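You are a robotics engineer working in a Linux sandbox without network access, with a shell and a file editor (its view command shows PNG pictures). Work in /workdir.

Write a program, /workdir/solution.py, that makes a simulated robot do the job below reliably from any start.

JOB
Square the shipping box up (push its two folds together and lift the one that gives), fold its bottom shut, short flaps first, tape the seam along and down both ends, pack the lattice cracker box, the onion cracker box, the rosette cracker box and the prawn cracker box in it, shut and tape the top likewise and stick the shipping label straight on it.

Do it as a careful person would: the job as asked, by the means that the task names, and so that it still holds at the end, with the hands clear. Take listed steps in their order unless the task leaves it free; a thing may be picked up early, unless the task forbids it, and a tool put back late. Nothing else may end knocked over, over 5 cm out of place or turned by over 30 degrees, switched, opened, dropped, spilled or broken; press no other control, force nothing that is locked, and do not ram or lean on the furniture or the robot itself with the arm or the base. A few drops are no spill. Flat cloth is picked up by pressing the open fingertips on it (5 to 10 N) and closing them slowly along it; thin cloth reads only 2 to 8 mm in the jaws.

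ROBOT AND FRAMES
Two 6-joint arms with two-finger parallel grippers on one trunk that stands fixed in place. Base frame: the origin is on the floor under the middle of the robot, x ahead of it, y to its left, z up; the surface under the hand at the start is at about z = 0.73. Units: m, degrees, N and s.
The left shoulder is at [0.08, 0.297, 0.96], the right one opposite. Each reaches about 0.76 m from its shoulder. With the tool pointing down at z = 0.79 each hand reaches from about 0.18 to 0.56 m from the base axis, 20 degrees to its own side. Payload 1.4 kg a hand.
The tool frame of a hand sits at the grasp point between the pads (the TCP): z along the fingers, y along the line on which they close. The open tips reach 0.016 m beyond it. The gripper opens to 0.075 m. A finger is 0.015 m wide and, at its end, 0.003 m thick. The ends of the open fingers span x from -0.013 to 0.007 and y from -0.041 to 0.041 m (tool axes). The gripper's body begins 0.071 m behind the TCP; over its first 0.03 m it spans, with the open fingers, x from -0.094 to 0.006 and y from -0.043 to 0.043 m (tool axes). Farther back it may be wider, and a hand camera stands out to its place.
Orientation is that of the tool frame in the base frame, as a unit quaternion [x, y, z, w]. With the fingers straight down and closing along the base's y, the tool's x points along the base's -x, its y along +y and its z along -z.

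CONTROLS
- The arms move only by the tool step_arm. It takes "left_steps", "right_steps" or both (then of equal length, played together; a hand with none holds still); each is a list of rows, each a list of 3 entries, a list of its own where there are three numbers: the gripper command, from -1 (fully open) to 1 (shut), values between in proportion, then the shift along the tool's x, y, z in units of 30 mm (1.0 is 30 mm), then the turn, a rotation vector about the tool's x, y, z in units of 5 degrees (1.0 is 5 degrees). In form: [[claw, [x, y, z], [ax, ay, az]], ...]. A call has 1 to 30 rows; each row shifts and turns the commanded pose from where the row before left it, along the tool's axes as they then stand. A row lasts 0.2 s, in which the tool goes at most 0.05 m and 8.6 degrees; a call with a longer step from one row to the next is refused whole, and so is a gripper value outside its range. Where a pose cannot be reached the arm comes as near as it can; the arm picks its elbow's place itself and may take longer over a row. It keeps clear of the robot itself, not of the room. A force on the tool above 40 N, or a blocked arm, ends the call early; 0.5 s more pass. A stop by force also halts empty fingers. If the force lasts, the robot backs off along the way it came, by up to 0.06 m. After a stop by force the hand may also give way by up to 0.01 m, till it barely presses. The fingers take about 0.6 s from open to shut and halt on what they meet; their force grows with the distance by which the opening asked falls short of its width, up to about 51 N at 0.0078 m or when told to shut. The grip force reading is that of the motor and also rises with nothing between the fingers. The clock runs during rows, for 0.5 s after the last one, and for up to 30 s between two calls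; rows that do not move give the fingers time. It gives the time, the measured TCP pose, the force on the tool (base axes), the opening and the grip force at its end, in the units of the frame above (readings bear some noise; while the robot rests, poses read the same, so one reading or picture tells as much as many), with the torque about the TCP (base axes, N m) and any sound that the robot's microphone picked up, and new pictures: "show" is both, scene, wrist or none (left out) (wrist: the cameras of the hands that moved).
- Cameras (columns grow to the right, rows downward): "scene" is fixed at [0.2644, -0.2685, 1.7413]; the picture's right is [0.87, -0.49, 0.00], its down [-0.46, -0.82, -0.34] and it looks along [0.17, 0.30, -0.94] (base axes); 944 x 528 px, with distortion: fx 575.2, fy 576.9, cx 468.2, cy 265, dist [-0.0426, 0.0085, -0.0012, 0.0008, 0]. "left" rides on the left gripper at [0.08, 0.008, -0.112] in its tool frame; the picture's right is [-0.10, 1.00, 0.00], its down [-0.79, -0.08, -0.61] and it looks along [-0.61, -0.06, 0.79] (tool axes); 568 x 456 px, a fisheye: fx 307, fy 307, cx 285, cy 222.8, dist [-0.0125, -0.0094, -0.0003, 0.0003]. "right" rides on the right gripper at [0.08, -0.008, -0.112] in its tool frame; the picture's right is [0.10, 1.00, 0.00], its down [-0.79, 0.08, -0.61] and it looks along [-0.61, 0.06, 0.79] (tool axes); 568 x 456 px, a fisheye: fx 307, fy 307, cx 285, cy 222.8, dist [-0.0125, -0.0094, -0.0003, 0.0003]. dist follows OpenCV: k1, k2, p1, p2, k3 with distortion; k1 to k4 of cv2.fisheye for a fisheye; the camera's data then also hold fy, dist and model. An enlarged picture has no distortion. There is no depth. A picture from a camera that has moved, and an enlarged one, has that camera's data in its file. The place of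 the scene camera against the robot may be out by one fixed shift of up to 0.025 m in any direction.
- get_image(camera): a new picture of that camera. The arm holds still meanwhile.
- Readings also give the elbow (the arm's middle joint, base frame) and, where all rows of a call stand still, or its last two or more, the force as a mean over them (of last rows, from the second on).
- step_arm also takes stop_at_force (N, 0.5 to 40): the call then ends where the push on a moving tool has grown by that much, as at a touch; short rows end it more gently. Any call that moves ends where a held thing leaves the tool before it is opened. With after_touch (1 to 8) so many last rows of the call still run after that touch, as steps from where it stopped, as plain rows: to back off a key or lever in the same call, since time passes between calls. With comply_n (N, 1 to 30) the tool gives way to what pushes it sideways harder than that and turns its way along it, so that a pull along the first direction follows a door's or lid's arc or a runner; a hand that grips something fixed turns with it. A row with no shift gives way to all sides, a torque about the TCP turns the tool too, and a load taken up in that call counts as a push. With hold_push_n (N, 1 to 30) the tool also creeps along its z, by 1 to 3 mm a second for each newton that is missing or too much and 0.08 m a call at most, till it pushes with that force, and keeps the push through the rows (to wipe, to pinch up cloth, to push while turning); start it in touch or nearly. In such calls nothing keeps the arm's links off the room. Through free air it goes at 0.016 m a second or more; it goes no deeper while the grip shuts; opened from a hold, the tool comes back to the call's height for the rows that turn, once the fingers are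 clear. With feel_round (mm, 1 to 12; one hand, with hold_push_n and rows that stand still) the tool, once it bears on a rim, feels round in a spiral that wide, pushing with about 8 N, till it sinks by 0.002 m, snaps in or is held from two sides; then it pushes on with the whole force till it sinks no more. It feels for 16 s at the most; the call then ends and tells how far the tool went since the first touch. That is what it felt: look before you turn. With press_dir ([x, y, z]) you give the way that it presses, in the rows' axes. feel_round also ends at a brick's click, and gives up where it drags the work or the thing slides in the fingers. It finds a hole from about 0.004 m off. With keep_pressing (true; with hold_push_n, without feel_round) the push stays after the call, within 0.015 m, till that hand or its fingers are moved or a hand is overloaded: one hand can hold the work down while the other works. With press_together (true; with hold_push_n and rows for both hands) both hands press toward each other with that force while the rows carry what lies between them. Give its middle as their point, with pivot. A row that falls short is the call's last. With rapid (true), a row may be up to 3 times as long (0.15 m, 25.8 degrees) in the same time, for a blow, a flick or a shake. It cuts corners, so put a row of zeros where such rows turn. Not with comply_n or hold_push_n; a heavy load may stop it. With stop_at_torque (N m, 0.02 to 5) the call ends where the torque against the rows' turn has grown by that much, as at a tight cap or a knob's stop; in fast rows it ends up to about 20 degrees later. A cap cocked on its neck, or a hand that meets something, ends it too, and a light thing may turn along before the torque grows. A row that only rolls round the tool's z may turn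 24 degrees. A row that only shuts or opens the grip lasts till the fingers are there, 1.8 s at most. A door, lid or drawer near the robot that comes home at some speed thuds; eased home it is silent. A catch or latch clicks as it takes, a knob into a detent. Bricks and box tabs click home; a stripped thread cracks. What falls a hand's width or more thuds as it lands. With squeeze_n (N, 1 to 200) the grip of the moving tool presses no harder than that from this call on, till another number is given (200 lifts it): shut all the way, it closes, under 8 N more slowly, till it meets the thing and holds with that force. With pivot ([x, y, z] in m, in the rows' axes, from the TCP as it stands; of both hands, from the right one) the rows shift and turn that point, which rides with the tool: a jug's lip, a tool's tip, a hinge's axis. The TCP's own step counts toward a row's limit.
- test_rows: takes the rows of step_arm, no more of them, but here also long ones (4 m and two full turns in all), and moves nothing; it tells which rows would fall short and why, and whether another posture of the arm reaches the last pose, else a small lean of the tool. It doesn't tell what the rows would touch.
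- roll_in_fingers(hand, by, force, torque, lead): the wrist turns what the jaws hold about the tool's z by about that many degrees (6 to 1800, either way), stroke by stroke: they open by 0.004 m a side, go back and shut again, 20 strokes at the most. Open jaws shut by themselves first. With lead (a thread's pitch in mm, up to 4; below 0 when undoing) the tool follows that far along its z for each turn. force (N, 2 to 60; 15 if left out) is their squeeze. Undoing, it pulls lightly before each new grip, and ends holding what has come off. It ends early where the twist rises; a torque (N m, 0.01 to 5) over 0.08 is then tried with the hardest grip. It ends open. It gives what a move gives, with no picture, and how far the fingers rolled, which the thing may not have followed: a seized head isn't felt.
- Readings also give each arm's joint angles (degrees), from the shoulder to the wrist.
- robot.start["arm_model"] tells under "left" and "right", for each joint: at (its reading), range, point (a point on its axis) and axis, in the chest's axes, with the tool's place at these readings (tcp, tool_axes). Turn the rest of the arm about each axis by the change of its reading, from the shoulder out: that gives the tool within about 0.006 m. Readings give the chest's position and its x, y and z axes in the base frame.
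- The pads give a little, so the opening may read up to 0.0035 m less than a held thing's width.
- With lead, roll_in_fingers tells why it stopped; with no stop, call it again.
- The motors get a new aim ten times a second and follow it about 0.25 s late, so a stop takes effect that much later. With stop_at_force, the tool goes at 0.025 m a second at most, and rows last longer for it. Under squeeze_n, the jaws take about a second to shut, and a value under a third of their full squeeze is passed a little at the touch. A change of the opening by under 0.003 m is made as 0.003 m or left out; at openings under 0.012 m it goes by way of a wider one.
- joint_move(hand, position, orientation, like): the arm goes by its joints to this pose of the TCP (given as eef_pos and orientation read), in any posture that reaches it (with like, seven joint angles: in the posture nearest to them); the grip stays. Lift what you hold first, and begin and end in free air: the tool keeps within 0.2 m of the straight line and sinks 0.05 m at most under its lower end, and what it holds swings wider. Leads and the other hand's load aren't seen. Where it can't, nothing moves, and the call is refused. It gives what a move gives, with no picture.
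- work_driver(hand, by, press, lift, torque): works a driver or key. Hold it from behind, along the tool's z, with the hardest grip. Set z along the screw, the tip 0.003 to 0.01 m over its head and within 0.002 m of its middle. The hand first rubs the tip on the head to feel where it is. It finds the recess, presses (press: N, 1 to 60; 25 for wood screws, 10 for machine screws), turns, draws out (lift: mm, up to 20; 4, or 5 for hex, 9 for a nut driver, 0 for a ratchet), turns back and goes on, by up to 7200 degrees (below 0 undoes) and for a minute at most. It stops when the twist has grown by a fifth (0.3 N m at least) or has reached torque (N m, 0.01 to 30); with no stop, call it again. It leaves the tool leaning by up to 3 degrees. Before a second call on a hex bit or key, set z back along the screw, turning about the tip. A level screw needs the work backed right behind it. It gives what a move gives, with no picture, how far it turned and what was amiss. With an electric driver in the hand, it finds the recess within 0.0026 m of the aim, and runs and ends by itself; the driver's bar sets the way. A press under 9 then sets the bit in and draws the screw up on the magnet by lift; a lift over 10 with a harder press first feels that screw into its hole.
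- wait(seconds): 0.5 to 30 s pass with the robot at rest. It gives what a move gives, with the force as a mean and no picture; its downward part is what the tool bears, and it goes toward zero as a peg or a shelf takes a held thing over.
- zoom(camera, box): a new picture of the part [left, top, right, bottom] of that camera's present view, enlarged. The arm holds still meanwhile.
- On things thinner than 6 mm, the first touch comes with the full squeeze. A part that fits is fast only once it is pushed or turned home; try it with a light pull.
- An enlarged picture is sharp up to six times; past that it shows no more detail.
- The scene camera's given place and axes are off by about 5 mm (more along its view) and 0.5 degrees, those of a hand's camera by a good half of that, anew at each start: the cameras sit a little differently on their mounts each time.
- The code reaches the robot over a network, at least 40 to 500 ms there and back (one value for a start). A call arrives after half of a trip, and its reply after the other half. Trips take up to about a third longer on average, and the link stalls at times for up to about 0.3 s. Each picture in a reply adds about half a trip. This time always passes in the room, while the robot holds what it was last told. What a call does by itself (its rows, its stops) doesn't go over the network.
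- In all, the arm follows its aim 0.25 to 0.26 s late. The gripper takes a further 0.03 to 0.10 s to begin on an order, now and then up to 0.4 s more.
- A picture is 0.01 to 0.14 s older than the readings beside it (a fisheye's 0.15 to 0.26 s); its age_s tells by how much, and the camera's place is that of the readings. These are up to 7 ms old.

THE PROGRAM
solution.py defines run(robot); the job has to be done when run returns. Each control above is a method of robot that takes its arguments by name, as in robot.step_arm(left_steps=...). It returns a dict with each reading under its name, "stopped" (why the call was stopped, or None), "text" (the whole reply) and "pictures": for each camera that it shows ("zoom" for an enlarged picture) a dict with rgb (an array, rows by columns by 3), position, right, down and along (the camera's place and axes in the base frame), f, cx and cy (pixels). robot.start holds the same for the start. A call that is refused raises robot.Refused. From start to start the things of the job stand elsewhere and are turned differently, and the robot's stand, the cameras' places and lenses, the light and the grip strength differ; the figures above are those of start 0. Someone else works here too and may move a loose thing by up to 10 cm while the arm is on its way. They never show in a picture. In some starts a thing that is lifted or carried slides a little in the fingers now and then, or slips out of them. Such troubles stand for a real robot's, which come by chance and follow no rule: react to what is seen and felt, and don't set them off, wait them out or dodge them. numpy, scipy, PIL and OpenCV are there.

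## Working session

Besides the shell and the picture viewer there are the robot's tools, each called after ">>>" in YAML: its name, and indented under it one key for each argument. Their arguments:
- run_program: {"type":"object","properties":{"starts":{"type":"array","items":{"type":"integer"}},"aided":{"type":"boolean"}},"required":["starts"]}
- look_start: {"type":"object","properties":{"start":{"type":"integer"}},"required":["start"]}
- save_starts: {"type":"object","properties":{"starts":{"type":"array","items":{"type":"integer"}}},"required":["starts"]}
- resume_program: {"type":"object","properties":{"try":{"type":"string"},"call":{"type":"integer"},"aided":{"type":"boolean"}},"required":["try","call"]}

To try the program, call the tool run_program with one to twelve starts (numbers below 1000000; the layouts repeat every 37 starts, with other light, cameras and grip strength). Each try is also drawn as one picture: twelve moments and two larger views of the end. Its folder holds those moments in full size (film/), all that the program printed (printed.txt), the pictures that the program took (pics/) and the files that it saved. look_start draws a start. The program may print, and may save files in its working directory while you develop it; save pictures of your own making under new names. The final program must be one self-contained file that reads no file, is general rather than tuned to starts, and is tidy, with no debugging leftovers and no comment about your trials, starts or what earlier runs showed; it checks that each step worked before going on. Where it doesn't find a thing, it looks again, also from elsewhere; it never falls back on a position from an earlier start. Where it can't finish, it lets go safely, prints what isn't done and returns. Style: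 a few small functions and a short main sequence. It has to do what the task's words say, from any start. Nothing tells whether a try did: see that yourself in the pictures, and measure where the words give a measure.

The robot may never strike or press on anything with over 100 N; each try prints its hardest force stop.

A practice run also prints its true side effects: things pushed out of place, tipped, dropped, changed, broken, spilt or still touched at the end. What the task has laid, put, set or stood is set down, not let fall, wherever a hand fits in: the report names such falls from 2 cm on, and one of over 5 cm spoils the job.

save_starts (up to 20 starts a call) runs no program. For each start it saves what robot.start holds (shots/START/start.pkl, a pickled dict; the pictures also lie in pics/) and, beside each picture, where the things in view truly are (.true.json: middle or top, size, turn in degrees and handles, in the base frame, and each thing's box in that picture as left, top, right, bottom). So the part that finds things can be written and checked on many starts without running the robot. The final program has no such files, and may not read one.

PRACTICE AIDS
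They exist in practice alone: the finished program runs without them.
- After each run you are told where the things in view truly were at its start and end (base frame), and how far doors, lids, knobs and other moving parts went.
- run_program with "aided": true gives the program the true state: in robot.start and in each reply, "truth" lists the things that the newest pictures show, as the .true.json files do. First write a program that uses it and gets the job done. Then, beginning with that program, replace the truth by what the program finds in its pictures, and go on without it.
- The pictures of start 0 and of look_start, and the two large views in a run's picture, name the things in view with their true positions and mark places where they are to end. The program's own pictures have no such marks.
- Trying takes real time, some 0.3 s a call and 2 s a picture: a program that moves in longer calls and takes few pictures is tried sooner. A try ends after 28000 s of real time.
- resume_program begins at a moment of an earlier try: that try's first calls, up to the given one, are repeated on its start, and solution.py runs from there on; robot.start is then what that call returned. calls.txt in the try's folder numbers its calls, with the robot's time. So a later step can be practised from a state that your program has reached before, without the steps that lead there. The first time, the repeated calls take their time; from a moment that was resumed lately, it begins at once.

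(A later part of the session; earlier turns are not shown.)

```bash
cd /workdir; cat src/c_*.py src/d_*.py
```

```text
# ---------------------------------------------------------------- seeing
# A model is an array of faces, each (middle, half side, half side), and the colour that each face has.

def ramp(v, zero, one):
    return np.clip((v - zero) / (one - zero), 0, 1)


COLOURS = dict(  # of a = ln(red / green), b = ln(green / blue) and v = ln(brightness), each less the table's
    card=lambda a, b, v: ramp(a + 0.5 * b, 0.1, 0.2) * ramp(b, -0.02, 0.06),
    table=lambda a, b, v: ramp(abs(a), 0.12, 0.08) * ramp(b - a, -0.035, -0.01) * ramp(b, 0.25, 0.15) * ramp(v, -0.9, -0.6),
    beyond=lambda a, b, v: 1 - COLOURS["table"](a, b, v),
    paper=lambda a, b, v: ramp(b - a, -0.04, -0.07) * ramp(abs(a + 0.035), 0.085, 0.05) * ramp(v, -0.8, -0.6),
    label=lambda a, b, v: COLOURS["paper"](a, b, v) * ramp(v, -0.55, -0.35),
    feeder=lambda a, b, v: np.maximum(COLOURS["dark"](a, b, v), COLOURS["paper"](a, b, 0) * ramp(v, -0.35, -0.55)),
    band=lambda a, b, v: ramp(b - a, -0.03, -0.07) * ramp(abs(a - 0.11), 0.24, 0.17) * ramp(abs(b), 0.16, 0.09) * ramp(v, -1, -0.7),
    lattice=lambda a, b, v: ramp(a, 0.28, 0.42) * ramp(b - 0.3 * a, 0, 0.1),
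    onion=lambda a, b, v: ramp(b - a, 0.15, 0.35) * ramp(a, -0.04, -0.14),
    rosette=lambda a, b, v: ramp(a - b, 0.25, 0.45) * ramp(b + 0.25 * a, 0, -0.07),
    prawn=lambda a, b, v: ramp(-a - b, 0.32, 0.52) * ramp(b, -0.1, -0.25),
    red=lambda a, b, v: ramp(a - np.maximum(1.5 * b, -2 * b), 0.2, 0.4),
    roll=lambda a, b, v: ramp(a + b, 0.35, 0.55) * ramp(b - 0.5 * a, 0, 0.1),
    dark=lambda a, b, v: ramp(v, -0.7, -1) * ramp(np.hypot(a, b), 0.3, 0.22))


def camera_pose(picture):
    u, _, v = np.linalg.svd(np.array([picture["right"], picture["down"], picture["along"]]).T)
    return pose(picture["position"], u @ v)


class View:
    """A picture, its camera's pose, how uncertain that is, and which pixels the robot leaves free."""

    def __init__(self, picture, T, spread, tone=0.):
        self.picture, self.T, self.spread = picture, T, np.repeat(spread, 3)
        logs = np.log(cv2.GaussianBlur(picture["rgb"].astype(np.float32), (0, 0), 1.1) + 4)
        self.tones = np.stack([logs[..., 0] - logs[..., 1], logs[..., 1] - logs[..., 2], logs.mean(-1)], -1) - np.float32(tone)
        self.size = np.array(logs.shape[1::-1])
        self.free = np.ones(logs.shape[:2], np.float32)

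    def pixels(self, P):
        """Where points, given in the camera's frame, show in the picture."""
        p = self.picture
        k = p.get("dist", np.zeros(5))
        if p.get("model") == "fisheye":
            r = length(P[:, :2]) + 1e-12
            t = np.minimum(np.arctan2(r, P[:, 2]), 1.5)
            xy = P[:, :2] * (t * np.polyval(np.r_[k[::-1], 1], t * t) / r)[:, None]
        else:
            xy = np.clip(P[:, :2] / np.maximum(P[:, 2:], 1e-3), -1.6, 1.6)
            r = (xy * xy).sum(1, keepdims=True)
            xy = xy * (1 + k[0] * r + k[1] * r * r + 2 * xy @ [[k[3]], [k[2]]]) + r * [k[3], k[2]]
        return xy * [p["f"], p.get("fy", p["f"])] + [p["cx"], p["cy"]]

    def hide(self, points):
        P = place(inverse(self.T), points)
        P = P[P[:, 2] > 0.1 * length(P)]
        if len(P) > 2:
            cv2.fillConvexPoly(self.free, cv2.convexHull(self.pixels(P).astype(np.int32)), 0)

    def without(self, blocks):
        """A copy in which these blocks count as hidden."""
        view = copy.copy(self)
        view.free = self.free.copy()
        for T, half in blocks:
            view.hide(place(T, grid(*[np.linspace(-1, 1, 4)] * 3) * half))
        return view

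    def covered(self, blocks, colour, point):
        """The area, as far off as the point, on which blocks cover this colour, less that on which they cover others."""
        inside = (self.free - self.without(blocks).free) * self.usable([colour])
        return (inside * (2 * self.colour(colour) - 1)).sum() * (length(point - self.T[:3, 3]) / self.picture["f"]) ** 2

    def shows(self, P):
        """The share of the points that fall on free pixels."""
        uv = self.pixels(place(inverse(self.T), P))
        u, v = uv[((uv > 0) & (uv < self.size)).all(1)].astype(int).T
        return self.free[v, u].sum() / len(P)

    def hide_arm(self, arm, own):
        """Marks what an arm covers; of the camera's own arm, the gripper and the rim of the lens."""
        centres, radii = arm.spheres()
        parts = [range(18), (18, 19, 22, 23), (20, 21), (24, 25, 26), range(26, 31)] * (not own) + [range(31, len(radii))]
        ball = unit(grid(*[(-1, 1e-3, 1)] * 3))
        for part in map(list, parts):
            self.hide((centres[part, None] + (radii[part, None, None] + 0.012 * (not own)) * ball).reshape(-1, 3))
        if own:
            gap = arm.width / 2
            hulls = [[(x, side * y, z) for back, z, thick in ((-0.015, 0.018, 0.006), (-0.055, -0.025, 0.014), (-0.094, -0.07, 0.03))
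                      for x in (0.009, back) for y in (gap - 0.003, gap + thick)] for side in (1, -1)]
            for P in map(np.array, hulls + [grid((0.008, -0.094), (-0.05, 0.05), (-0.069, -0.11))]):
                self.hide(place(self.T @ inverse(arm.mount), ((2 * P[:, None] + P) / 3).reshape(-1, 3)))
            v, u = np.indices(self.free.shape)
            self.free *= np.hypot(u - self.picture["cx"], v - self.picture["cy"]) < 295

    def colour(self, name):
        return COLOURS[name](*np.moveaxis(self.tones, -1, 0)).astype(np.float32)

    def usable(self, colours):
        """Dark pixels count as hidden by the robot unless something dark is sought."""
        return self.free if "feeder" in colours else self.free * (1 - self.colour("dark"))

    def layers(self, colours):
        return [self.colour(name) for name in colours] + [self.tones[..., 2].copy(), self.usable(colours)]


def moved(T, faces):
    out = faces @ T[:3, :3].T
    out[:, 0] += T[:3, 3]
    return out


def first_hit(faces, rays):
    """For each ray from the origin, the face that it meets first, or -1."""
    k = np.linalg.inv(faces.transpose(0, 2, 1) + 1e-9 * EYE) @ rays.T
    inside = (np.abs(k[:, 1:]) < k[:, :1]).all(1)
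    return np.where(inside.any(0), np.where(inside, k[:, 0], 0).argmax(0), -1)


def border(faces, step):
    """Points round each face: its number, the weights of its three rows, and the row that runs along there."""
    rows = []
    for (k, face), i, side in itertools.product(enumerate(faces), (1, 2), (-1, 1)):
        n = int(np.clip(2 * length(face[i]) / step, 2, 24))
        along = np.c_[(np.arange(n) + 0.5) / n * 2 - 1, np.full(n, side)]
        rows.append(np.c_[np.full(n, k), np.ones(n), np.roll(along, i - 1, 1), np.full(n, i)])
    rows = np.vstack(rows)
    return rows[:, 0].astype(int), rows[:, 1:4], rows[:, 4].astype(int)


class Edges:
    """The borders of a model that one view shows, and how their pixels move with the model's parameters."""

    def __init__(self, view, shapes, step, colour, spacing):
        faces = shapes[0]
        k, weights, row = border(faces, spacing)
        P, along = np.einsum("ni,nij->nj", weights, faces[k]), unit(faces[k, row])
        inward = unit(np.cross(P, along))
        inward *= 0.0015 * np.sign(((faces[k, 0] - P) * inward).sum(1, keepdims=True))
        uv = view.pixels(P)
        seen = (first_hit(faces, P + inward) == k) & (P[:, 2] > 0.02) & ((uv > 2) & (uv < view.size - 3)).all(1)
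        k, weights, P, along, inward, uv = (v[seen] for v in (k, weights, P, along, inward, uv))
        behind = first_hit(faces, P - inward)
        self.view, self.uv, self.face, self.colour = view, uv, k, colour[k]
        self.outline = (behind < 0) | (colour[behind] != colour[k])
        normal = unit((view.pixels(P + 1e-3 * along) - uv)[:, ::-1] * [1, -1] + 1e-12)
        across = ((view.pixels(P + inward) - uv) * normal).sum(1)
        self.normal, self.scale = normal * np.sign(across)[:, None], np.abs(across) / 0.0015 + 1
        self.motion = np.stack([(view.pixels(np.einsum("ni,nij->nj", weights, s[k])) - uv) / step for s in shapes[1:]], -1)
        self.slope = np.einsum("ni,nip->np", self.normal, self.motion)

    def strength(self, uv, layers, gap):
        """How much the pixels uv look like these borders."""
        def sample(p):
            p = np.clip(p, 0, self.view.size - 1).astype(np.float32)
            values = np.array([cv2.remap(layer, p, None, cv2.INTER_LINEAR) for layer in layers])
            return np.take_along_axis(values, self.colour[None, None], 0)[0], values[-2], values[-1]

        (inside, light, free), (outside, shade, free_too) = sample(uv + gap * self.normal), sample(uv - gap * self.normal)
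        crease = 0.4 * inside * np.minimum(np.abs(light - shade) / 0.15, 1)
        return np.minimum(free, free_too) * np.where(self.outline, inside - outside, crease)


class Fit:
    """Fits shape(x), an array of faces, to views, starting at most reach off.

    Leaves x, the nudges of the cameras, the covariance of both, how many points of the outline were found,
    and their share of those that should have been.
    """

    def __init__(self, shape, colours, guess, spread, views, reach=0.02, spacing=0.012):
        self.shape, self.views, self.spacing, self.n = shape, views, spacing, len(guess)
        names = sorted(set(colours))
        self.colour = np.array([names.index(name) for name in colours])
        self.guess = np.r_[guess, np.zeros(6 * len(views))]
        self.spread = np.concatenate([spread] + [view.spread for view in views])
        self.state, self.information = np.zeros(len(self.guess)), np.eye(len(self.guess))
        self.layers = {view: view.layers(names) for view in views}
        while reach > 0.002:
            self.scatter(reach)
            reach *= 0.55
        for window in (0.005, 0.004, 0.003, 0.002):
            self.polish(window)
        values = self.guess + self.state * self.spread
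        self.x, self.nudges = values[:self.n], values[self.n:].reshape(-1, 6)
        self.covariance = np.linalg.inv(self.information) * np.outer(self.spread, self.spread)

    def edges(self):
        values = self.guess + self.spread * (self.state + 1e-3 * np.eye(len(self.state) + 1, len(self.state), -1))
        shapes = [self.shape(v[:self.n]) for v in values[:self.n + 1]]
        found = []
        for i, view in enumerate(self.views):
            own = self.n + 6 * i + np.arange(6)
            eyes = [inverse(nudged(view.T, values[j, own])) for j in np.r_[0, own + 1]]
            edge = Edges(view, [moved(eyes[0], s) for s in shapes] + [moved(eye, shapes[0]) for eye in eyes[1:]],
                         1e-3, self.colour, self.spacing)
            columns = np.eye(len(self.state))[np.r_[np.arange(self.n), own]]
            edge.motion, edge.slope = edge.motion @ columns, edge.slope @ columns
            found += [edge] * (len(edge.uv) > 3)
        return found

    def scatter(self, reach):
        """Tries random changes of about this size on blurred pictures and keeps the best."""
        edges = self.edges()
        if not edges:
            return
        slope = np.vstack([e.slope / e.scale[:, None] for e in edges])
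        stiffness, modes = np.linalg.eigh(slope.T @ slope / len(slope) * 4 / reach ** 2)
        modes = modes / np.sqrt(1 + np.abs(stiffness)) * (stiffness > 0.05)
        gaps = [max(1.2, 0.3 * reach * np.median(e.scale)) for e in edges]
        blurred = [[cv2.GaussianBlur(m, (0, 0), 0.7 * gap) for m in self.layers[e.view]] for e, gap in zip(edges, gaps)]
        best = np.zeros(len(self.state))
        for size in (1, 0.6, 0.35):
            tries = best + size * RANDOM.normal(size=(300, len(best))) @ modes.T * (np.arange(300) > 0)[:, None]
            score = sum(e.strength(e.uv + np.moveaxis(e.motion @ tries.T, -1, 0), layers, gap).sum(1)
                        for e, layers, gap in zip(edges, blurred, gaps))
            best = tries[np.argsort(0.004 * len(slope) * ((self.state + tries) ** 2).sum(1) - score)[:8]].mean(0)
        self.state += best

    def polish(self, window):
        """Pulls each border point to the strongest edge beside it, by weighted least squares."""
        self.information, pull = np.eye(len(self.state)), -self.state
        self.hits, self.sought = np.zeros((2, len(self.colour)))
        for e in self.edges():
            offsets = np.linspace(-1, 1, 25)[:, None] * np.maximum(window * e.scale, 2)
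            strength = e.strength(e.uv + offsets[..., None] * e.normal, self.layers[e.view], 1.5)
            peak = np.maximum(strength - 0.7 * strength.max(0), 0) + 1e-9
            offset, noise = (peak * offsets).sum(0) / peak.sum(0), 0.7 + 0.001 * e.scale
            weight = np.maximum(strength.max(0), 0) / (1 + (offset / noise / 1.5) ** 2) / noise ** 2 / 3
            self.information += e.slope.T @ (weight[:, None] * e.slope)
            pull = pull + e.slope.T @ (weight * offset)
            u, v = np.clip(e.uv + np.array([[[-3]], [[3]]]) * e.normal, 0, e.view.size - 1).astype(int).T
            counts = e.outline & (self.layers[e.view][-1][v, u].min(1) > 0.5)
            np.add.at(self.sought, e.face, counts)
            np.add.at(self.hits, e.face, counts & (strength.max(0) > 0.3))
        self.state += np.linalg.solve(self.information, pull)
        self.share = self.hits.sum() / (self.sought.sum() + 5)


def search(views, model, z, spots, penalty=0.4, samples=150):
    """Yields spots at which the model's colours, seen from above, match the views, the best first."""
    faces, colours = model
    area, eye, cell, corner = length(np.cross(faces[:, 1], faces[:, 2])), np.array([-0.1, 0.01, 2]), 0.004, np.array([-0.3, -1.2])
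    k = RANDOM.choice(len(faces), 3000, p=area / area.sum())
    P = np.einsum("ni,nij->nj", np.c_[np.ones(len(k)), RANDOM.uniform(-1, 1, (len(k), 2))], faces[k])
    top = np.flatnonzero(first_hit(moved(pose(-eye), faces), P - eye) == k)[:samples]
    groups, maps = [(colours[face], round(height / 0.03)) for face, height in zip(k[top], P[top, 2])], []
    cells = grid(np.arange(1.5, 400, 4), np.arange(1.5, 500, 4), [0]) * cell + [*corner, z]
    for group in sorted(set(groups)):
        Q, match = P[top][[g == group for g in groups]], 0
        for view in views:
            uv = view.pixels(place(inverse(view.T), cells + Q[:, 2].mean() * Z)).astype(np.float32).reshape(100, 125, 2)
            evidence = ((1 + penalty) * view.colour(group[0]) - penalty) * view.usable(colours)
            match = match + cv2.remap(evidence, cv2.resize(uv, (500, 400)), None, cv2.INTER_LINEAR)
        maps.append((Q[:, :2], cv2.GaussianBlur(np.clip(match, -penalty, 1), (0, 0), 1.0)))

    def score(spots):
        total = 0
        for Q, match in maps:
            ij = np.round((spin(2, spots[:, 2])[:, :2, :2] @ Q.T + (spots[:, :2] - corner)[..., None]) / cell).astype(int)
            total = total + match[np.clip(ij[:, 0], 0, 399), np.clip(ij[:, 1], 0, 499)].sum(1)
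        return total

    scores = score(spots)
    while scores.max() > -samples:
        spot = spots[scores.argmax()]
        scores[(length(spots[:, :2] - spot[:2]) < 0.05) & (abs(wrapped(spots[:, 2] - spot[2])) < 40)] = -samples
< truncated lines 267-331 >
..., 0.027), (0.019, 0.027, 0.0425))] for name in CRACKERS}
# ---------------------------------------------------------------- what is where

def lengthwise(views, F):
    """Turns the flat box's frame the right way round: the dark slit between its upper flaps is nearer to the fold that stays down."""
    def shade(view, F):
        lines = grid(np.arange(-0.042, -0.017, 0.002), np.r_[-0.12:-0.06:0.01, 0.07:0.13:0.01], [0.002])
        u, v = np.clip(view.pixels(place(inverse(view.T) @ F, lines)), 0, view.size - 1).astype(int).T
        light, seen = view.tones[v, u, 2].reshape(13, -1), (view.free[v, u] > 0.5).reshape(13, -1).all(0)
        return ((light.max(0) - light.min(0)) * seen).sum()

    return max(F, F @ HALF_TURN, key=lambda F: sum(shade(view, F) for view in views))


class Scene:
    """The cameras' calibration and the frames of the things on the table."""

    def __init__(self, rig):
        self.rig, self.at, self.home, self.tone, self.box = rig, {}, {}, {}, None
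        self.form, self.aside = dict(THINGS), {}
        self.eye, self.eye_spread = camera_pose(rig.robot.start["pictures"]["scene"]), (0.5, 0.012)

    def blocks(self, *but):
        """The room that the things and the two walls beside the table take; until they are known, all but the nearest room."""
        if not self.at:
            return [(pose(R=spin(2, heading)) @ pose((distance + 0.1, 0, 1)), np.array([0.1, 1.5, 1]))
                    for heading, distance in ((-45, 0.62), (0, 0.62), (45, 0.6), (90, 0.45))] + [(pose((0.5, 0, TABLE)), np.array([1, 1, 0.085]))]
        blocks = [(T @ pose(self.form[name][2]), np.array(self.form[name][3]))
                  for name, T in self.at.items() if name not in but + ("table",)]
        walls = [((0, 0.72, 0.5), (1.5, 0.1, 1)), ((0.48, 0, 0.5), (0.1, 1.5, 1))] * ("walls" not in but)
        blocks += self.box.blocks() if self.box and "box" not in but else []
        return blocks + [(self.at["table"] @ pose(p), np.array(half)) for p, half in walls]

    def room(self, frames, outline, but=(), overhang=0.03):
        """Scores frames of a thing by how far its outline is from other things, the trunk and the table's edge."""
        P = place(frames, outline) * [1, 1, 0] + 0.75 * Z
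        gap = overhang - block_gap(P, 0, (self.at["table"], TABLE_TOP))
        for block in self.blocks(*but) + [(raised(TRUNK[0], -0.07), TRUNK[1])]:
            gap = np.minimum(gap, block_gap(P, 0, block))
        return 500 * gap.min(-1)

    def views(self, target):
        """Pictures from the scene camera and from each hand whose camera faces the target."""
        arms = [arm for arm in self.rig.arms if unit(place(inverse(arm.pose @ arm.mount), target))[2] > 0.6]
        return [self.view(arm) for arm in [None] + arms]

    def transit(self, arm, goal, width=None, but=(), **options):
        self.rig.transit(arm, goal, self.blocks(*but), width, **options)

    def view(self, arm=None, spread=(0.6, 0.0025)):
        """A new picture from a hand's camera or, with no arm, from the scene camera."""
        name = arm.name if arm else "scene"
        picture = self.rig.robot.get_image(camera=name)["pictures"][name]
        view = View(picture, arm.pose @ arm.mount if arm else self.eye, spread if arm else self.eye_spread, self.tone.get(name, 0.))
        for each in self.rig.arms:
            view.hide_arm(each, each is arm)
        return view

    def balance(self, name, views):
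        """Takes the tone of the bare table as a camera's zero."""
        tones = []
        for view in views:
            uv = view.pixels(place(inverse(view.T), grid(np.arange(0.36, 0.62, 0.005), np.arange(-0.5, 0.2, 0.005), [TABLE])))
            u, v = uv[((uv > 0) & (uv < view.size)).all(1)].astype(int).T
            tones += list(view.tones[v, u][view.free[v, u] > 0.5])
        tones = np.array([t for t in tones if t[1] - t[0] > 0.05])
        check(len(tones) > 100, "the %s camera does not show the table" % name)
        self.tone[name] = np.median(tones[tones[:, 2] > np.percentile(tones[:, 2], 90) - 0.3], 0)
        for view in views:
            view.tones -= self.tone[name]

    def everywhere(self, name):
        """The spots on the table at which a thing may lie."""
        if name == "leaflet":
            spots = grid(np.arange(-0.05, 0.19, 0.015), np.arange(-0.3, 0.3, 0.015), range(-25, 26, 5))
        else:
            step, turn, most = dict(flat=(0.025, 10, 180), gun=(0.018, 9, 180), label=(0.014, 15, 75)).get(name, (0.014, 24, 180))
            spots = grid(np.arange(-0.38, 0.3, step), np.arange(-0.6, 0.6, step), range(-most, most, turn))
        return np.c_[place(self.at["table"], spots * [1, 1, 0])[:, :2], spots[:, 2] + heading_of(self.at["table"])]

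    def candidates(self, name, form, views, spots):
        """Fits one form of a thing at the spots where it seems to be."""
        (faces, colours), z, middle, half = form
        others, fits = self.blocks(name, "walls"), []
        for spot in itertools.islice(search([view.without(others) for view in views], (faces, colours), z, spots), 4):
            T = level(spot, z) @ pose(middle)
            seeing = [view.without([(B, size) for B, size in others if length((B - view.T)[:3, 3]) < length((T - view.T)[:3, 3])])
                      for view in views]
            seeing.sort(key=lambda view: -view.shows(place(T, grid(*[(-1, 0, 1)] * 3) * half)) / (0.6 + length((T - view.T)[:3, 3])))
            fit = Fit(lambda x: moved(level(x, z), faces), colours, spot, (0.02, 0.02, 15), seeing[:5], max(0.012, max(half) / 6), 0.008)
            fits.append((fit.share * (fit.covariance[2, 2] < 2.5 ** 2), fit.x, form))
            if len(fits) > (name in CRACKERS) and max(share for share, _, _ in fits) > 0.7:
                break
        return fits

    def find(self, name, views, spots=None):
        """Looks for a thing at the spots, or all over the table, and notes its frame if it shows well enough.

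        A thing that has been in a hand may lie on another of its faces.
        """
        forms = [THINGS[name]] + FALLEN.get(name, []) * (name in self.aside)
        fits = [fit for form in forms for fit in self.candidates(name, form, views, self.everywhere(name) if spots is None else spots)]
        share, spot, form = max(fits, key=lambda fit: fit[0] + 0.04 * (fit[2] is self.form[name]))
        if share < 0.5:
            return False
        self.at[name], self.form[name] = level(spot, form[1]), form
        if name == "flat":
            self.at[name] = lengthwise(views, self.at[name])
        return True

    def recheck(self, name):
        """Looks at a thing again before it is touched, and returns how far it is from where it was."""
        before = self.at[name]
        views = self.views(before[:3, 3])
        near = grid(*[np.linspace(-1, 1, 5)] * 3) * [0.015, 0.015, 8] + spot_of(before)
        around = grid(*[np.arange(-0.13, 0.13, 0.013)] * 2, range(-180, 180, 12)) + spot_of(before)
        self.find(name, views, near) or self.find(name, views, around) or self.seek(name)
        return apart(self.at[name], before)

    def whole(self, names):
        """A model of the named things as they stand."""
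        return model(*[(moved(self.at[n], faces[None]), colour) for n in names for faces, colour in zip(*THINGS[n][0])])

    def refine(self, views):
        """Fits all known things to the views at once; the first view is the scene camera's, which is corrected too."""
        names = list(self.at)
        fit = Fit(lambda x: np.vstack([moved(level(spot, THINGS[n][1]), THINGS[n][0][0]) for n, spot in zip(names, x.reshape(-1, 3))]),
                  self.whole(names)[1], np.concatenate([spot_of(self.at[n]) for n in names]), (0.02, 0.02, 5) * len(names), views, 0)
        self.at = {n: level(spot, THINGS[n][1]) for n, spot in zip(names, fit.x.reshape(-1, 3))}
        self.eye = views[0].T = nudged(views[0].T, fit.nudges[0])

    def postures(self, arm, count, targets, liked=()):
        """Unlike poses of a hand from which its camera shows the targets, and from some of them the liked points."""
        share = RANDOM.uniform(size=(6, 6000))
        R = down(arm.side * (45 - 135 * share[0]), 65 * share[1]) @ spin(2, 220 * share[2] - 110)
        T = pose(np.c_[0.15 + 0.4 * share[3], arm.side * (0.55 * share[4] - 0.1), 0.88 + 0.14 * share[5]], R)
        rays = unit(place(inverse(T @ arm.mount), np.array([*targets, *liked])))
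        seen = (rays[..., 2] > 0.72) & (rays[..., 1] < 0.2)
        T = T[(arm.margin(T) > 10) & seen[:, :len(targets)].all(1) & (seen.all(1) | (RANDOM.uniform(size=len(T)) < 0.03))]
        T = T[arm.clearance(T, self.blocks(), OPEN, self.rig.other(arm).spheres(), 0.8) > 0.04]
        check(len(T), "the %s hand has no room to look" % arm.name)
        q, chosen = arm.ik(T), [0]
        while len(chosen) < count:
            chosen.append(length(q[:, None] - q[chosen]).min(1).argmax())
        return T[sorted(set(chosen), key=lambda i: q[i, 5])]

    def calibrate(self, shots, names, rounds):
        """Finds the joints' offsets and the cameras' seats from hand pictures of these things, which it shifts to suit."""
        faces, colours = self.whole(names)
        spread = np.r_[([2] * 5 + [3] + [0.3] * 3 + [0.003] * 3) * 2, 0.03, 0.03, 3]
        z = np.r_[np.concatenate([np.r_[arm.offset, arm.seat] for arm in self.rig.arms]), 0, 0, 0] / spread

        def predicted(z, arm, q):
            own = (z * spread)[12 * (arm.side < 0):][:12]
            return inverse(level((z * spread)[24:], 0)) @ arm.fk(q + own[:6]) @ arm.camera @ nudged(pose(), own[6:])

        for reach, start in rounds:
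            sights = []
            for arm, q, view in shots:
                view.T, view.spread = predicted(z, arm, q), np.repeat(start, 3)
                fit = Fit(lambda x: faces, colours, [], [], [view], reach, 0.02)
                weight = np.linalg.cholesky(np.linalg.inv(fit.covariance + np.diag(np.repeat((0.35, 0.0015), 3) ** 2))).T
                sights += [(arm, q, nudged(view.T, fit.nudges[0]), weight)] * bool(fit.share > 0.55)
            z = least_squares(lambda z: np.concatenate([z] + [w @ difference(predicted(z, arm, q), T) for arm, q, T, w in sights]),
                              z, loss="soft_l1", f_scale=1.5, max_nfev=10).x
        world = level((z * spread)[24:], 0)
        self.eye, self.at = world @ self.eye, {name: world @ T for name, T in self.at.items()}
        for arm, q, view in shots:
            view.T, view.spread = world @ predicted(z, arm, q), np.repeat((0.6, 0.0025), 3)
        for arm, own in zip(self.rig.arms, (z * spread)[:24].reshape(2, 12)):
            check(sum(sight[0] is arm for sight in sights) > 1, "the %s camera does not show the things" % arm.name)
            change, arm.offset, arm.seat = own[:6] - arm.offset, own[:6], own[6:]
            arm.q, arm.aim = arm.q + change, arm.fk(arm.ik(arm.aim) + change)

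    def park(self, arm):
        """Folds an arm up out of the way."""
        self.transit(arm, arm.fk(np.array([5 if arm.side > 0 else -65, -35, 110, 65, 90, 0])))

    def watch(self, arm, T, width=None):
        """Takes a hand aside, to where its camera overlooks the work in frame T."""
        x, y, z, pitch = grid((0.31, 0.27, 0.35, 0.22, 0.17), (0.38, 0.33, 0.28, 0.22, 0.16), (0.98, 1.03), (42, 32, 22)).T
        poses = pose(np.c_[x, T[1, 3] + y * arm.side, z], down(-arm.side * np.degrees(np.arctan2(y, T[0, 3] - x)), pitch))
        cost = 150 * np.maximum(0.34 - np.hypot(y, T[0, 3] - x), 0) + (42 - pitch) / 10
        self.transit(arm, arm.easiest(pose(), poses, self.blocks(), cost=cost)[0], width)

    def look_around(self):
        """Pictures from each hand in unlike postures, and one from the scene camera with the arms pieced out."""
        shots, overviews = [], []
        for arm in self.rig.arms:
            self.park(arm)
        for arm, far in zip(self.rig.arms, ((0.5, 0.2, TABLE), (0.3, -0.45, TABLE))):
            for i, T in enumerate(self.postures(arm, 7, [(0.43, -0.16, TABLE)], [far])):
                self.transit(arm, T)
                self.rig.grip(arm, OPEN, 1)
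                shots.append((arm, arm.q, self.view(arm)))
                overviews += [self.view()] if i % 2 == 0 else []
            self.balance(arm.name, [view for owner, _, view in shots if owner is arm])
            self.park(arm)
        overview = self.view()
        for view in overviews:
            overview.tones = np.where(overview.free[..., None] > 0, overview.tones, view.tones)
            overview.free = np.maximum(overview.free, view.free)
        self.balance("scene", [overview])
        return shots, overview

    def survey(self):
        """Finds everything, and calibrates the arms and cameras on the way."""
        shots, overview = self.look_around()
        views = [overview] + [view for _, _, view in shots]
        spots = grid(np.arange(0.3, 0.85, 0.02), np.arange(-0.55, 0.1, 0.02), range(-60, 20, 3))
        self.at["table"] = level(next(search(views, TABLE_RIM, TABLE, spots, 1, 400)), TABLE)
        self.at["flat"] = level(next(search(views, *THINGS["flat"][:2], self.everywhere("flat"), 1)), THINGS["flat"][1])
        self.calibrate(shots, ["flat"], ((0.05, (3, 0.015)), (0.02, (1.5, 0.007))))
        faces, colours = self.whole(["flat"])
        overview.T = nudged(overview.T, Fit(lambda x: faces, colours, [], [], [overview], 0.04).nudges[0])
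        spot = next(search(views, TABLE_RIM, TABLE, spots, 1, 400))
        self.at["table"] = level(Fit(lambda x: moved(level(x, TABLE), THINGS["table"][0][0]), ["table"], spot, (0.03, 0.03, 3), views, 0, 0.03).x, TABLE)
        missing = [name for name in list(THINGS)[1:] if not self.find(name, views)]
        self.refine(views)
        self.calibrate(shots, [name for name in self.at if name not in ("table", "leaflet")], ((0.008, (1, 0.005)),))
        overview.T = self.eye
        self.refine(views)
        self.eye_spread = (0.08, 0.001)
        for name in missing:
            self.find(name, views) or self.seek(name)
        self.home = dict(self.at)

    def seek(self, name, arm=None):
        """Looks for a thing again, from the scene camera and with the hands over one part of the table after another."""
        left, right = self.rig.arms
        parts = [(left, 0.4), (right, -0.4), (left, 0.1), (right, -0.1)]
        for arm, across in sorted(parts, key=lambda part: part[0] is not (arm or left)):
            if len(arm.held) == 0 and arm.jaws > 0.05:
                views = []
                for T in self.postures(arm, 2, [place(self.at["table"], (-0.2, across, 0))]):
                    self.rig.transit(arm, T, self.blocks(name))
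                    views.append(self.view(arm))
                self.park(arm)
                if self.find(name, views + [self.view()]):
                    return
        raise Trouble("the %s was not found" % name)
```

```bash
cd /workdir; sed -n 262,331p src/c_*.py; cat src/e_*.py
```

```text
    scores = score(spots)
    while scores.max() > -samples:
        spot = spots[scores.argmax()]
        scores[(length(spots[:, :2] - spot[:2]) < 0.05) & (abs(wrapped(spots[:, 2] - spot[2])) < 40)] = -samples
        near = spot + grid(*[np.linspace(-1, 1, 7)] * 3) * [0.015, 0.015, 12]
        yield near[score(near).argmax()]


# ---------------------------------------------------------------- the things' shapes

def brick(half, centre=(0, 0, 0)):
    H = np.diag(half)
    return np.array([[s * H[i] + centre, H[i - 1], H[i - 2]] for i in range(3) for s in (1, -1)])


def sheet(x, y, half_x, half_y, z=0.):
    return np.array([[(x, y, z), half_x * X, half_y * Y]])


def disc(centre, radius):
    return np.array([[centre + 1e-8 * a * Z, radius * toward(a), 0.176 * radius * toward(a + 90)] for a in range(0, 180, 20)])


def model(*parts):
    return np.vstack([faces for faces, _ in parts]), [colour for faces, colour in parts for _ in faces]


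def carton(shear=90, upper=(0, 0, 0, 0), lower=(0, 0, 0, 0)):
    """The box's faces: for the left, right, near and far wall in turn, the wall, its upper and its lower flap."""
    across, faces = toward(shear), []
    walls = ((-0.111 * X, -across, 0.081, 0.047), (0.111 * X, across, 0.081, 0.047),
             (-0.081 * across, X, 0.111, 0.051), (0.081 * across, -X, 0.111, 0.051))
    for (middle, run, half, hinge), *angles in zip(walls, upper, lower):
        faces.append([middle, half * run, hinge * Z])
        for end, (along, inward, _) in zip((Z, -Z), toward(angles)):
            out = 0.04 * (along * end + inward * np.cross(Z, run))
            faces.append([middle + hinge * end + out, (half - 0.003) * run, out])
    return np.array(faces)


def cracker_model(colour):
    return model((np.delete(brick((0.0425, 0.027, 0.019)), 4, 0), colour), (sheet(0, -0.0065, 0.0425, 0.0205, 0.019), colour),
                 (sheet(0, 0.0205, 0.0425, 0.0065, 0.019), "band"))


def rim(x, y):
    return np.vstack([sheet(s * x, 0, 0.03, y) for s in (1, -1)] + [sheet(0, s * y, x, 0.03) for s in (1, -1)])


CRACKERS = ("lattice", "onion", "rosette", "prawn")
HUB, ROLLER = np.array([0.1245, 0.026, 0]), np.array([0.229, -0.034, 0])
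DRUM = np.array([[HUB + 0.051 * toward(a), 0.0137 * toward(a + 90), 0.025 * Z] for a in range(0, 360, 30)])
LEAF = 0.149 * spin(1, 27)[:, 2]
LYING, HALF_TURN = pose(R=spin(0, 90)), pose(R=spin(2, 180))
GUN_OUTLINE = np.vstack([grid((-0.06, 0, 0.06), [0], [0]), HUB + 0.055 * toward(np.arange(0, 360, 45)), ROLLER + [0.015, 0, 0]])
CRACKER_OUTLINE = grid((-0.043, 0, 0.043), (-0.027, 0.027), [0])
TABLE_TOP = np.array([0.362, 0.603, 1])
TABLE_RIM = model((rim(0.33, 0.57), "table"), (rim(0.39, 0.63), "beyond"))
THINGS = dict(  # model, height of its frame, and the middle and half sizes of the room that it takes
    table=(model((sheet(0, 0, 0.362, 0.603), "table")), TABLE, (0, 0, -0.02), (0.36, 0.6, 0.02)),
    leaflet=(model(([[LEAF, 0.21 * Y, LEAF]], "paper")), TABLE, (0.1, 0, 0.13), (0.105, 0.215, 0.14)),
    flat=(model((moved(LYING, carton(2)), "card")), 0.7365, (0, 0, 0), (0.192, 0.13, 0.006)),
    label=(model((sheet(0, 0, 0.057, 0.038), "label"), (brick((0.055, 0.06, 0.037), (0.03, 0, -0.038)), "feeder")),
           0.805, (0.015, 0, -0.037), (0.073, 0.061, 0.038)),
    gun=(model((brick((0.064, 0.01, 0.0135), 0.002 * Z), "red"), (disc(HUB + 0.026 * Z, 0.035), "red"),
               (disc(HUB + 0.025 * Z, 0.051), "roll"), (DRUM, "roll")), 0.759, (0.09, 0.012, 0), (0.156, 0.066, 0.03)),
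    **{name: (cracker_model(name), 0.749, (0, 0, 0), (0.0425, 0.027, 0.019)) for name in CRACKERS})
FALLEN = {name: [(model((brick(half), name)), TABLE + half[2], (0, 0, 0), half)
                 for half in ((0.0425, 0.027, 0.019), (0.0425, 0.019, 0.027), (0.019, 0.027, 0.0425))] for name in CRACKERS}

# ---------------------------------------------------------------- hand poses in the box's frame
# Side 1 is the left hand and the left end of the box, side -1 the right.

FLAT, STANDING, UPRIGHT = THINGS["flat"][1], 0.861, 0.786
LID = 0.055
LEAD = -4


def inward(side):
    return 90 - 90 * side


def flap_grip(side, angle=0., wall=-1, along=0.065, pitch=40):
    """A grip on the near (-1) or far (1) upper flap, by the end on this side."""
    hinge = pose((0, 0.082 * wall, 0.051), spin(0, wall * angle))
    return hinge @ pose((-side * along, 0, 0.06), down(inward(side), pitch))


def end_grip(side, angle=0.):
    """A grip on the very end of the far flap, which leaves the box's top free."""
    return flap_grip(side, angle, 1, 0.097, 74)


def on_flap(heading, angle, reach, aside, lean, tilt=0.):
    """Fingertips on the outside of the upper flap that folds toward the heading."""
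    hinge = (-0.11, 0, 0.047) if heading % 180 == 0 else (-0.082, 0, 0.051)
    point = spin(2, heading) @ (hinge + spin(1, angle) @ [-0.002, 0, reach])
    return tip_at(point + aside, spin(0, tilt) @ down(heading, lean), np.interp(angle, (30, 90), (SLANTED_EDGE, STRAIGHT_EDGE)))


def on_short_flap(side, angle, aside=0.):
    """Two fingertips, which take a short flap down into the box."""
    stages = (0, 45, 80, 100, 140, 165)
    reach, y, lean, tilt = (np.interp(angle, stages, values) for values in (
        (0.062, 0.067, 0.063, 0.061, 0.058, 0.058), (aside, 0.6 * aside, 0, 0.004, 0.012, 0.012),
        (28, 36, 38, 38, 24, 10), (12, 12, 7, 7, 12, 12)))
    return on_flap(inward(side), angle, reach, y * Y, lean, tilt)


def holding_short_flap(angle):
    """The right hand's shut fingers, which keep to the near half of their flap."""
    reach, y, lean = (np.interp(angle, (0, 45, 60, 95), values) for values in (
        (0.062, 0.067, 0.065, 0.054), (0, 0, -0.009, -0.02), (30, 38, 40, 48)))
    return on_flap(180, angle, reach, y * Y, lean)


def on_near_flap(angle):
    reach, x, lean = (np.interp(angle, (0, 50, 85), values) for values in ((0.062, 0.065, 0.056), (0.01, 0.01, 0.04), (22, 38, 40)))
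    return on_flap(90, angle, reach, x * X, lean)


def on_far_flap(angle, width):
    """The left hand's far finger on the far flap; its other finger comes down on the near flap."""
    reach = np.interp(angle, (30, 90), (0.064, 0.06)) * toward(angle)
    return tip_at((-0.055, 0.082 - reach[1] - width / 2, 0.053 + reach[0]), down(0, 45), 0.003)


def on_right_wall(shear):
    return tip_at((0.112, -0.08, 0.022) + 0.125 * toward(shear), down(172, 60), SLANTED_EDGE)


def on_lid(z):
    """The left hand flat on the far flap, out of the tape gun's way."""
    return tip_at((-0.02, 0.058, LID + z), down(-55, 72), STRAIGHT_EDGE)


def rolling(x, z, tilt, y=0.):
    """The gun's frame with its roller at x, y and z over the lid, and the handle leading to the left by tilt."""
    R = spin(1, -tilt) @ np.array([[0, 1, 0], [0, 0, -1], [-1, 0, 0]])
    return pose(np.array([x, y, LID + z]) - R @ ROLLER, R)


def in_box(x, y, z, lean=0.):
    """The left hand with a cracker box whose middle is at x, y, z."""
    return pose((x, y, z), spin(0, lean)) @ CRACKER_GRIP


def clamps(side):
    """Shut fingers on a long wall: for each stage of turning the box over, poses to choose from.

    They stand nearly square to the wall, since slanted fingertips slide on card.
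    """
    slant, roll = grid((30, 60, 90), range(-15, 106, 20)).T
    R = spin(1, slant) @ down(-76 * side, 90)
    return np.array([tip_at((-0.012, 0.084 * side, z), R @ spin(2, side * (slant - roll + 68 - turn))) for z, turn in (
        (-0.04, 0), (0.01, 15), (0.028, 45), (0.028, 75), (0.028, 105), (0.015, 135), (-0.012, 135), (-0.037, 135))])


def at_fold(side, x):
    """In the flat box's frame: shut fingers on the table beside a fold, in two slants to choose from."""
    return tip_at((-side * x, -0.01, -0.0065), spin(0, (15, 28)) @ spin(1, -side * (16 + 2 * side)) @ down(90), STRAIGHT_EDGE)


def pressing(arm, P):
    """In the base frame: fingertips on points, leaning as their distance from the shoulder asks."""
    d = P - arm.axis
    pitch = np.interp(length(d[..., :2]), (0.3, 0.6, 0.7), (5, 35, 55))
    return tip_at(P, down(np.degrees(np.arctan2(d[..., 1], d[..., 0])), pitch), STRAIGHT_EDGE)


def flat_hand(pitch, roll):
    """Fingers that point along x and close vertically."""
    return down(0, pitch) @ spin(2, 90 * np.asarray(roll))


LIFTING_GRIP = flap_grip(1, 0, 1, 0.05, 45)
SCOOP = [shifted(pose((0, 0.082, 0.131), spin(0, -33)) @ pose((0, -0.082, -0.131)) @ LIFTING_GRIP, d)
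         for d in ((0, 0.008, 0.032), (0, 0, 0), (0, 0.005, 0), (-0.03, 0.12, -0.03))]
CRACKER_GRIP = pose((0.018, 0, 0.003), down(0, 43))
GUN_GRIP, TAPING_GRIP = pose((0.042, 0, -0.004), down(180, np.array([-7, -10])))


# ---------------------------------------------------------------- the tape gun and the cracker boxes

def from_above(places, z, ends, pitches):
    """Grips across a thing's y."""
    x, end, pitch = grid(places, ends, pitches).T
    return pose(np.c_[x, 0 * x, z + 0 * x], down(end, pitch))


LOOSE = ("gun",) + CRACKERS
HANDLE_GRIPS = np.vstack([from_above([0.025], -0.004, [0], range(10, 51, 10)), from_above([0.03], -0.004, [180], range(-30, 31, 10))])
CRACKER_GRIPS = from_above((-0.022, 0, 0.022), 0.003, (0, 180), range(-30, 61, 10))
HUB_PRESSES = tip_at(HUB + 0.026 * Z, down(*grid(range(0, 360, 20), (-8, 4, 16)).T), STRAIGHT_EDGE)
GUN_STEPS = grid(*[np.arange(-0.16, 0.17, 0.02)] * 2, range(-60, 61, 15))
PACKING_GRIPS = np.array([CRACKER_GRIP, HALF_TURN @ CRACKER_GRIP])
SLANTS = grid((0, -11, 11, -22, 22), (0, -6, 6), (0, -11, 11))


def holding(arm, name, grip):
    """Notes that the arm holds a thing by this grip."""
    T, arm.grip = inverse(grip), grip
    if name == "gun":
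        arm.carry([[*place(T, HUB), 0.055], [*place(T, ROLLER), 0.022], [*place(T, -0.05 * X), 0.02]], 5, place(T, 0.11 * X), place(T, ROLLER), name)
    else:
        arm.carry([[*place(T, x * X), 0.03] for x in (-0.025, 0.025)], 0.5, name=name)
    return arm


def hovering(T):
    return raised(backed(T, 0.035), 0.04)


def handling(scene, arm, name, T):
    """How easily the open hand gets to poses at a thing."""
    arm, blocks = copy.copy(arm), scene.blocks(name)
    arm.carry(None)
    return np.minimum(np.minimum(*(arm.ease(pose(), P, blocks, 0.07, TABLE - 0.014) for P in (T, hovering(T)))), 8)


def slanted(scene, arm, name, T, grips):
    """For each grip on a thing in frame T, the easiest slant of it, which the jaws straighten as they shut, and its score."""
    R = spin(2, SLANTS[:, 2]) @ spin(0, SLANTS[:, 0]) @ spin(1, SLANTS[:, 1])
    poses = pose(grips[:, None, :3, 3], R @ grips[:, None, :3, :3])
    score = handling(scene, arm, name, T @ poses) - np.abs(SLANTS) @ [1 / 6, 1 / 8, 1 / 4]
    return poses[np.arange(len(grips)), score.argmax(1)], score.max(1)


def on_edge(scene, name):
    return scene.form[name][1] > THINGS[name][1] + 0.002


def readiness(scene, name):
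    """The easiest of the grips by which a thing is used, and its score."""
    arm, grips = (scene.rig.right, GUN_GRIP[None]) if name == "gun" else (scene.rig.left, PACKING_GRIPS)
    score = slanted(scene, arm, name, scene.at[name], grips)[1] - 99 * on_edge(scene, name)
    return grips[score.argmax()], score.max()


def take(scene, arm, name, grip):
    """Takes a thing up; returns whether it lay as expected and is in the hand."""
    rig, before, form = scene.rig, scene.at[name], scene.form[name]
    slant = slanted(scene, arm, name, before, grip[None])[0][0]
    scene.transit(arm, hovering(before @ slant), OPEN)
    scene.recheck(name)
    T = scene.at[name]
    T = T @ HALF_TURN if name in CRACKERS and T[:3, 0] @ before[:3, 0] < 0 else T
    if apart(T, before) > 0.025 or scene.form[name][1] != form[1]:
        return False
    rig.settle({arm: blend(T @ slant, hovering(T @ slant), 0.7)})
    rig.settle({arm: T @ slant}, tolerance=0.003)
    rig.grip(arm, 0, 4, squeeze_n=200 if name == "gun" else 25)
    if abs(arm.width - (0.022 if name == "gun" else 2 * form[3][1] - 0.001)) > 0.007:
        rig.grip(arm, OPEN)
        rig.go({arm: hovering(arm.pose)})
        scene.recheck(name)
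        return False
    found = (inverse(T) @ arm.pose)[:3] * [[1], [0], [1]]
    holding(arm, name, pose(found[:, 3], frame(found[:, 2], found[:, 0])))
    scene.aside[name] = scene.at.pop(name)
    rig.go({arm: hovering(T @ slant)}, speed=0.015)
    return still_held(scene, arm, name)


def still_held(scene, arm, name):
    """Whether a thing is still in the hand; if it has slipped out, it is looked for."""
    if arm.width > 0.012:
        return True
    arm.carry(None)
    scene.rig.grip(arm, OPEN, 1)
    scene.seek(name, arm)
    return False


def regard_gun(scene):
    """Finds by the right hand's camera how the gun sits in the fingers, in which it sags; returns whether it showed."""
    right, (faces, colours) = scene.rig.right, THINGS["gun"][0]
    pads = pose(right.grip[:3, 3])
    right.carry(None)

    def grip(x):
        return nudged(pads, x) @ inverse(pads) @ right.grip

    fit = Fit(lambda x: moved(right.pose @ inverse(grip(x)), faces), colours, np.zeros(6), (1, 6, 1, 0.005, 0.001, 0.002),
              [scene.view(right, (0.2, 0.001))], 0.015, 0.004)
    holding(right, "gun", grip(fit.x * (fit.share > 0.5)))
    return fit.share > 0.5


def put(scene, arm, name, T):
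    """Sets the thing in the hand down in frame T."""
    if name == "gun" and arm.side < 0:
        regard_gun(scene)
    rig, goal = scene.rig, T @ slanted(scene, arm, name, T, arm.grip[None])[0][0]
    scene.transit(arm, hovering(goal), speed=0.025)
    rig.settle({arm: blend(goal, hovering(goal), 0.4)}, tries=1)
    if still_held(scene, arm, name):
        rig.go({arm: (raised(goal, -0.004), -2 * Z)}, learn=0.5, touching=[arm], speed=0.006)
        arm.carry(None)
        rig.go({arm: raised(goal, -0.002)}, speed=0.006)
        rig.grip(arm, OPEN)
        rig.go({arm: hovering(arm.pose)}, speed=0.02)
        scene.at[name] = level(spot_of(T), T[2, 3])
        scene.recheck(name)


def free_frames(scene, name, z):
    """Frames in which a thing has room on its side of the table, scored by how far they are from the work and the edges."""
    if name == "gun":
        spots, outline = grid(np.arange(0, 0.6, 0.025), np.arange(-0.75, -0.35, 0.025), range(-70, 101, 10)), GUN_OUTLINE
    else:
        spots, outline = grid(np.arange(0.2, 0.7, 0.025), np.arange(0.05, 0.6, 0.025), range(0, 360, 30)), CRACKER_OUTLINE
    frames = level(spots, z)
    frames = frames[scene.room(frames, outline, (name,), -0.01) > 5]
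    P = place(frames, outline)
    inside = -block_gap(P, 0, (scene.at["table"], TABLE_TOP)).max(1)
    return frames, 60 * np.minimum(length(P[..., :2] - [0.45, -0.1]).min(1), 0.36) + 40 * np.minimum(inside, 0.08)


def move(scene, name, frames, worth):
    """Moves a thing to the one of the frames that is worth most and can be reached."""
    plans, family = [], HANDLE_GRIPS if name == "gun" else CRACKER_GRIPS[np.abs(CRACKER_GRIPS[:, 0, 3]) < scene.form[name][3][0]]
    for arm in scene.rig.arms:
        here = slanted(scene, arm, name, scene.at[name], family)[1]
        for k in np.argsort(-here)[:12]:
            if here[k] > max(here.max() - 4, -12):
                there = handling(scene, arm, name, frames @ family[k]) if len(frames) > 1 else slanted(scene, arm, name, frames, family[[k]])[1]
                score = 3 * np.minimum(np.minimum(there, here[k]), 5) + here[k] / 3 + worth
                plans.append((score.max(), arm, frames[score.argmax()], family[k]))
    check(plans, "the %s is out of reach" % name)
    _, arm, T, grip = max(plans, key=lambda plan: plan[0])
    if name in CRACKERS:
        scene.park(scene.rig.other(arm))
    if take(scene, arm, name, grip):
        put(scene, arm, name, T)
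    if name in CRACKERS and arm.side < 0:
        scene.park(arm)


def next_drag(scene, worth):
    """The frames on a short, free way to a frame of the gun that is worth much, and the pose for pressing on its hub."""
    right, G, blocks = scene.rig.right, scene.at["gun"], scene.blocks("gun")
    frames = level(spot_of(G @ pose(HUB)) + GUN_STEPS * np.linspace(0, 1, 5)[:, None, None], G[2, 3]) @ pose(-HUB)
    room = scene.room(frames, GUN_OUTLINE[3:], ("gun",), -0.01)
    cost = length(GUN_STEPS * [40, 40, 0.04]) + 2 * np.maximum(np.minimum(room[0, 0], 4) - room.min(0), 0)
    frames, cost = frames[:, cost < 12], cost[cost < 12]
    score = worth(frames[-1]) - cost
    plans = [(i, right.ease(frames[:, i, None], HUB_PRESSES, blocks, 0.05).min(0)) for i in np.argsort(-score)[:30]]
    i, ease = max(plans, key=lambda plan: score[plan[0]] + min(plan[1].max(), 6))
    return frames[:, i], HUB_PRESSES[ease.argmax()]


def drag_gun(scene, worth):
    """Drags the gun under two fingertips, for its handle cannot be reached under the trunk."""
    rig, right = scene.rig, scene.rig.right
    frames, press = next_drag(scene, worth)
    scene.transit(right, frames[0] @ backed(press, 0.05), 0.05)
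    if scene.recheck("gun") < 0.03:
        frames = frames @ inverse(frames[0]) @ scene.at["gun"]
        rig.settle({right: raised(press, 0.015)}, frames[0])
        for G in frames:
            rig.go({right: (press, -14 * Z)}, G, 0.7, touching=[right], speed=0.008)
        rig.settle({right: (press, -14 * Z)}, frames[-1], learn=0.7, touching=[right])
        scene.at["gun"] = level(spot_of(right.pose @ inverse(press)), frames[0, 2, 3])
        rig.go({right: [right.pose, backed(right.pose, 0.06)]}, speed=0.015)
        scene.recheck("gun")


def handle_reach(scene, frames):
    return handling(scene, scene.rig.right, "gun", frames[:, None] @ HANDLE_GRIPS[::2]).max(1)


def clear_away(scene, name):
    """Moves a thing to where it is out of the way, and easy to take up for its use; one that stands on edge is laid over."""
    arm, grips = (scene.rig.right, GUN_GRIP[None]) if name == "gun" else (scene.rig.left, PACKING_GRIPS)
    if name == "gun" and slanted(scene, arm, name, scene.at[name], HANDLE_GRIPS)[1].max() < 1:
        return drag_gun(scene, lambda frames: handle_reach(scene, frames))
    frames, score = free_frames(scene, name, THINGS[name][1])
    check(len(frames), "there is no room for the %s" % name)
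    ready = handling(scene, arm, name, frames[:, None] @ grips).max(1)
    if on_edge(scene, name):
        half = scene.form[name][3]
        R = spin(0, 60) if half[0] > half[1] else spin(1, 75)
        frames = frames @ pose((np.abs(R[2]) @ half + TABLE - THINGS[name][1]) * Z, R)
    move(scene, name, frames, np.maximum(ready, ready / 5) + score)
```

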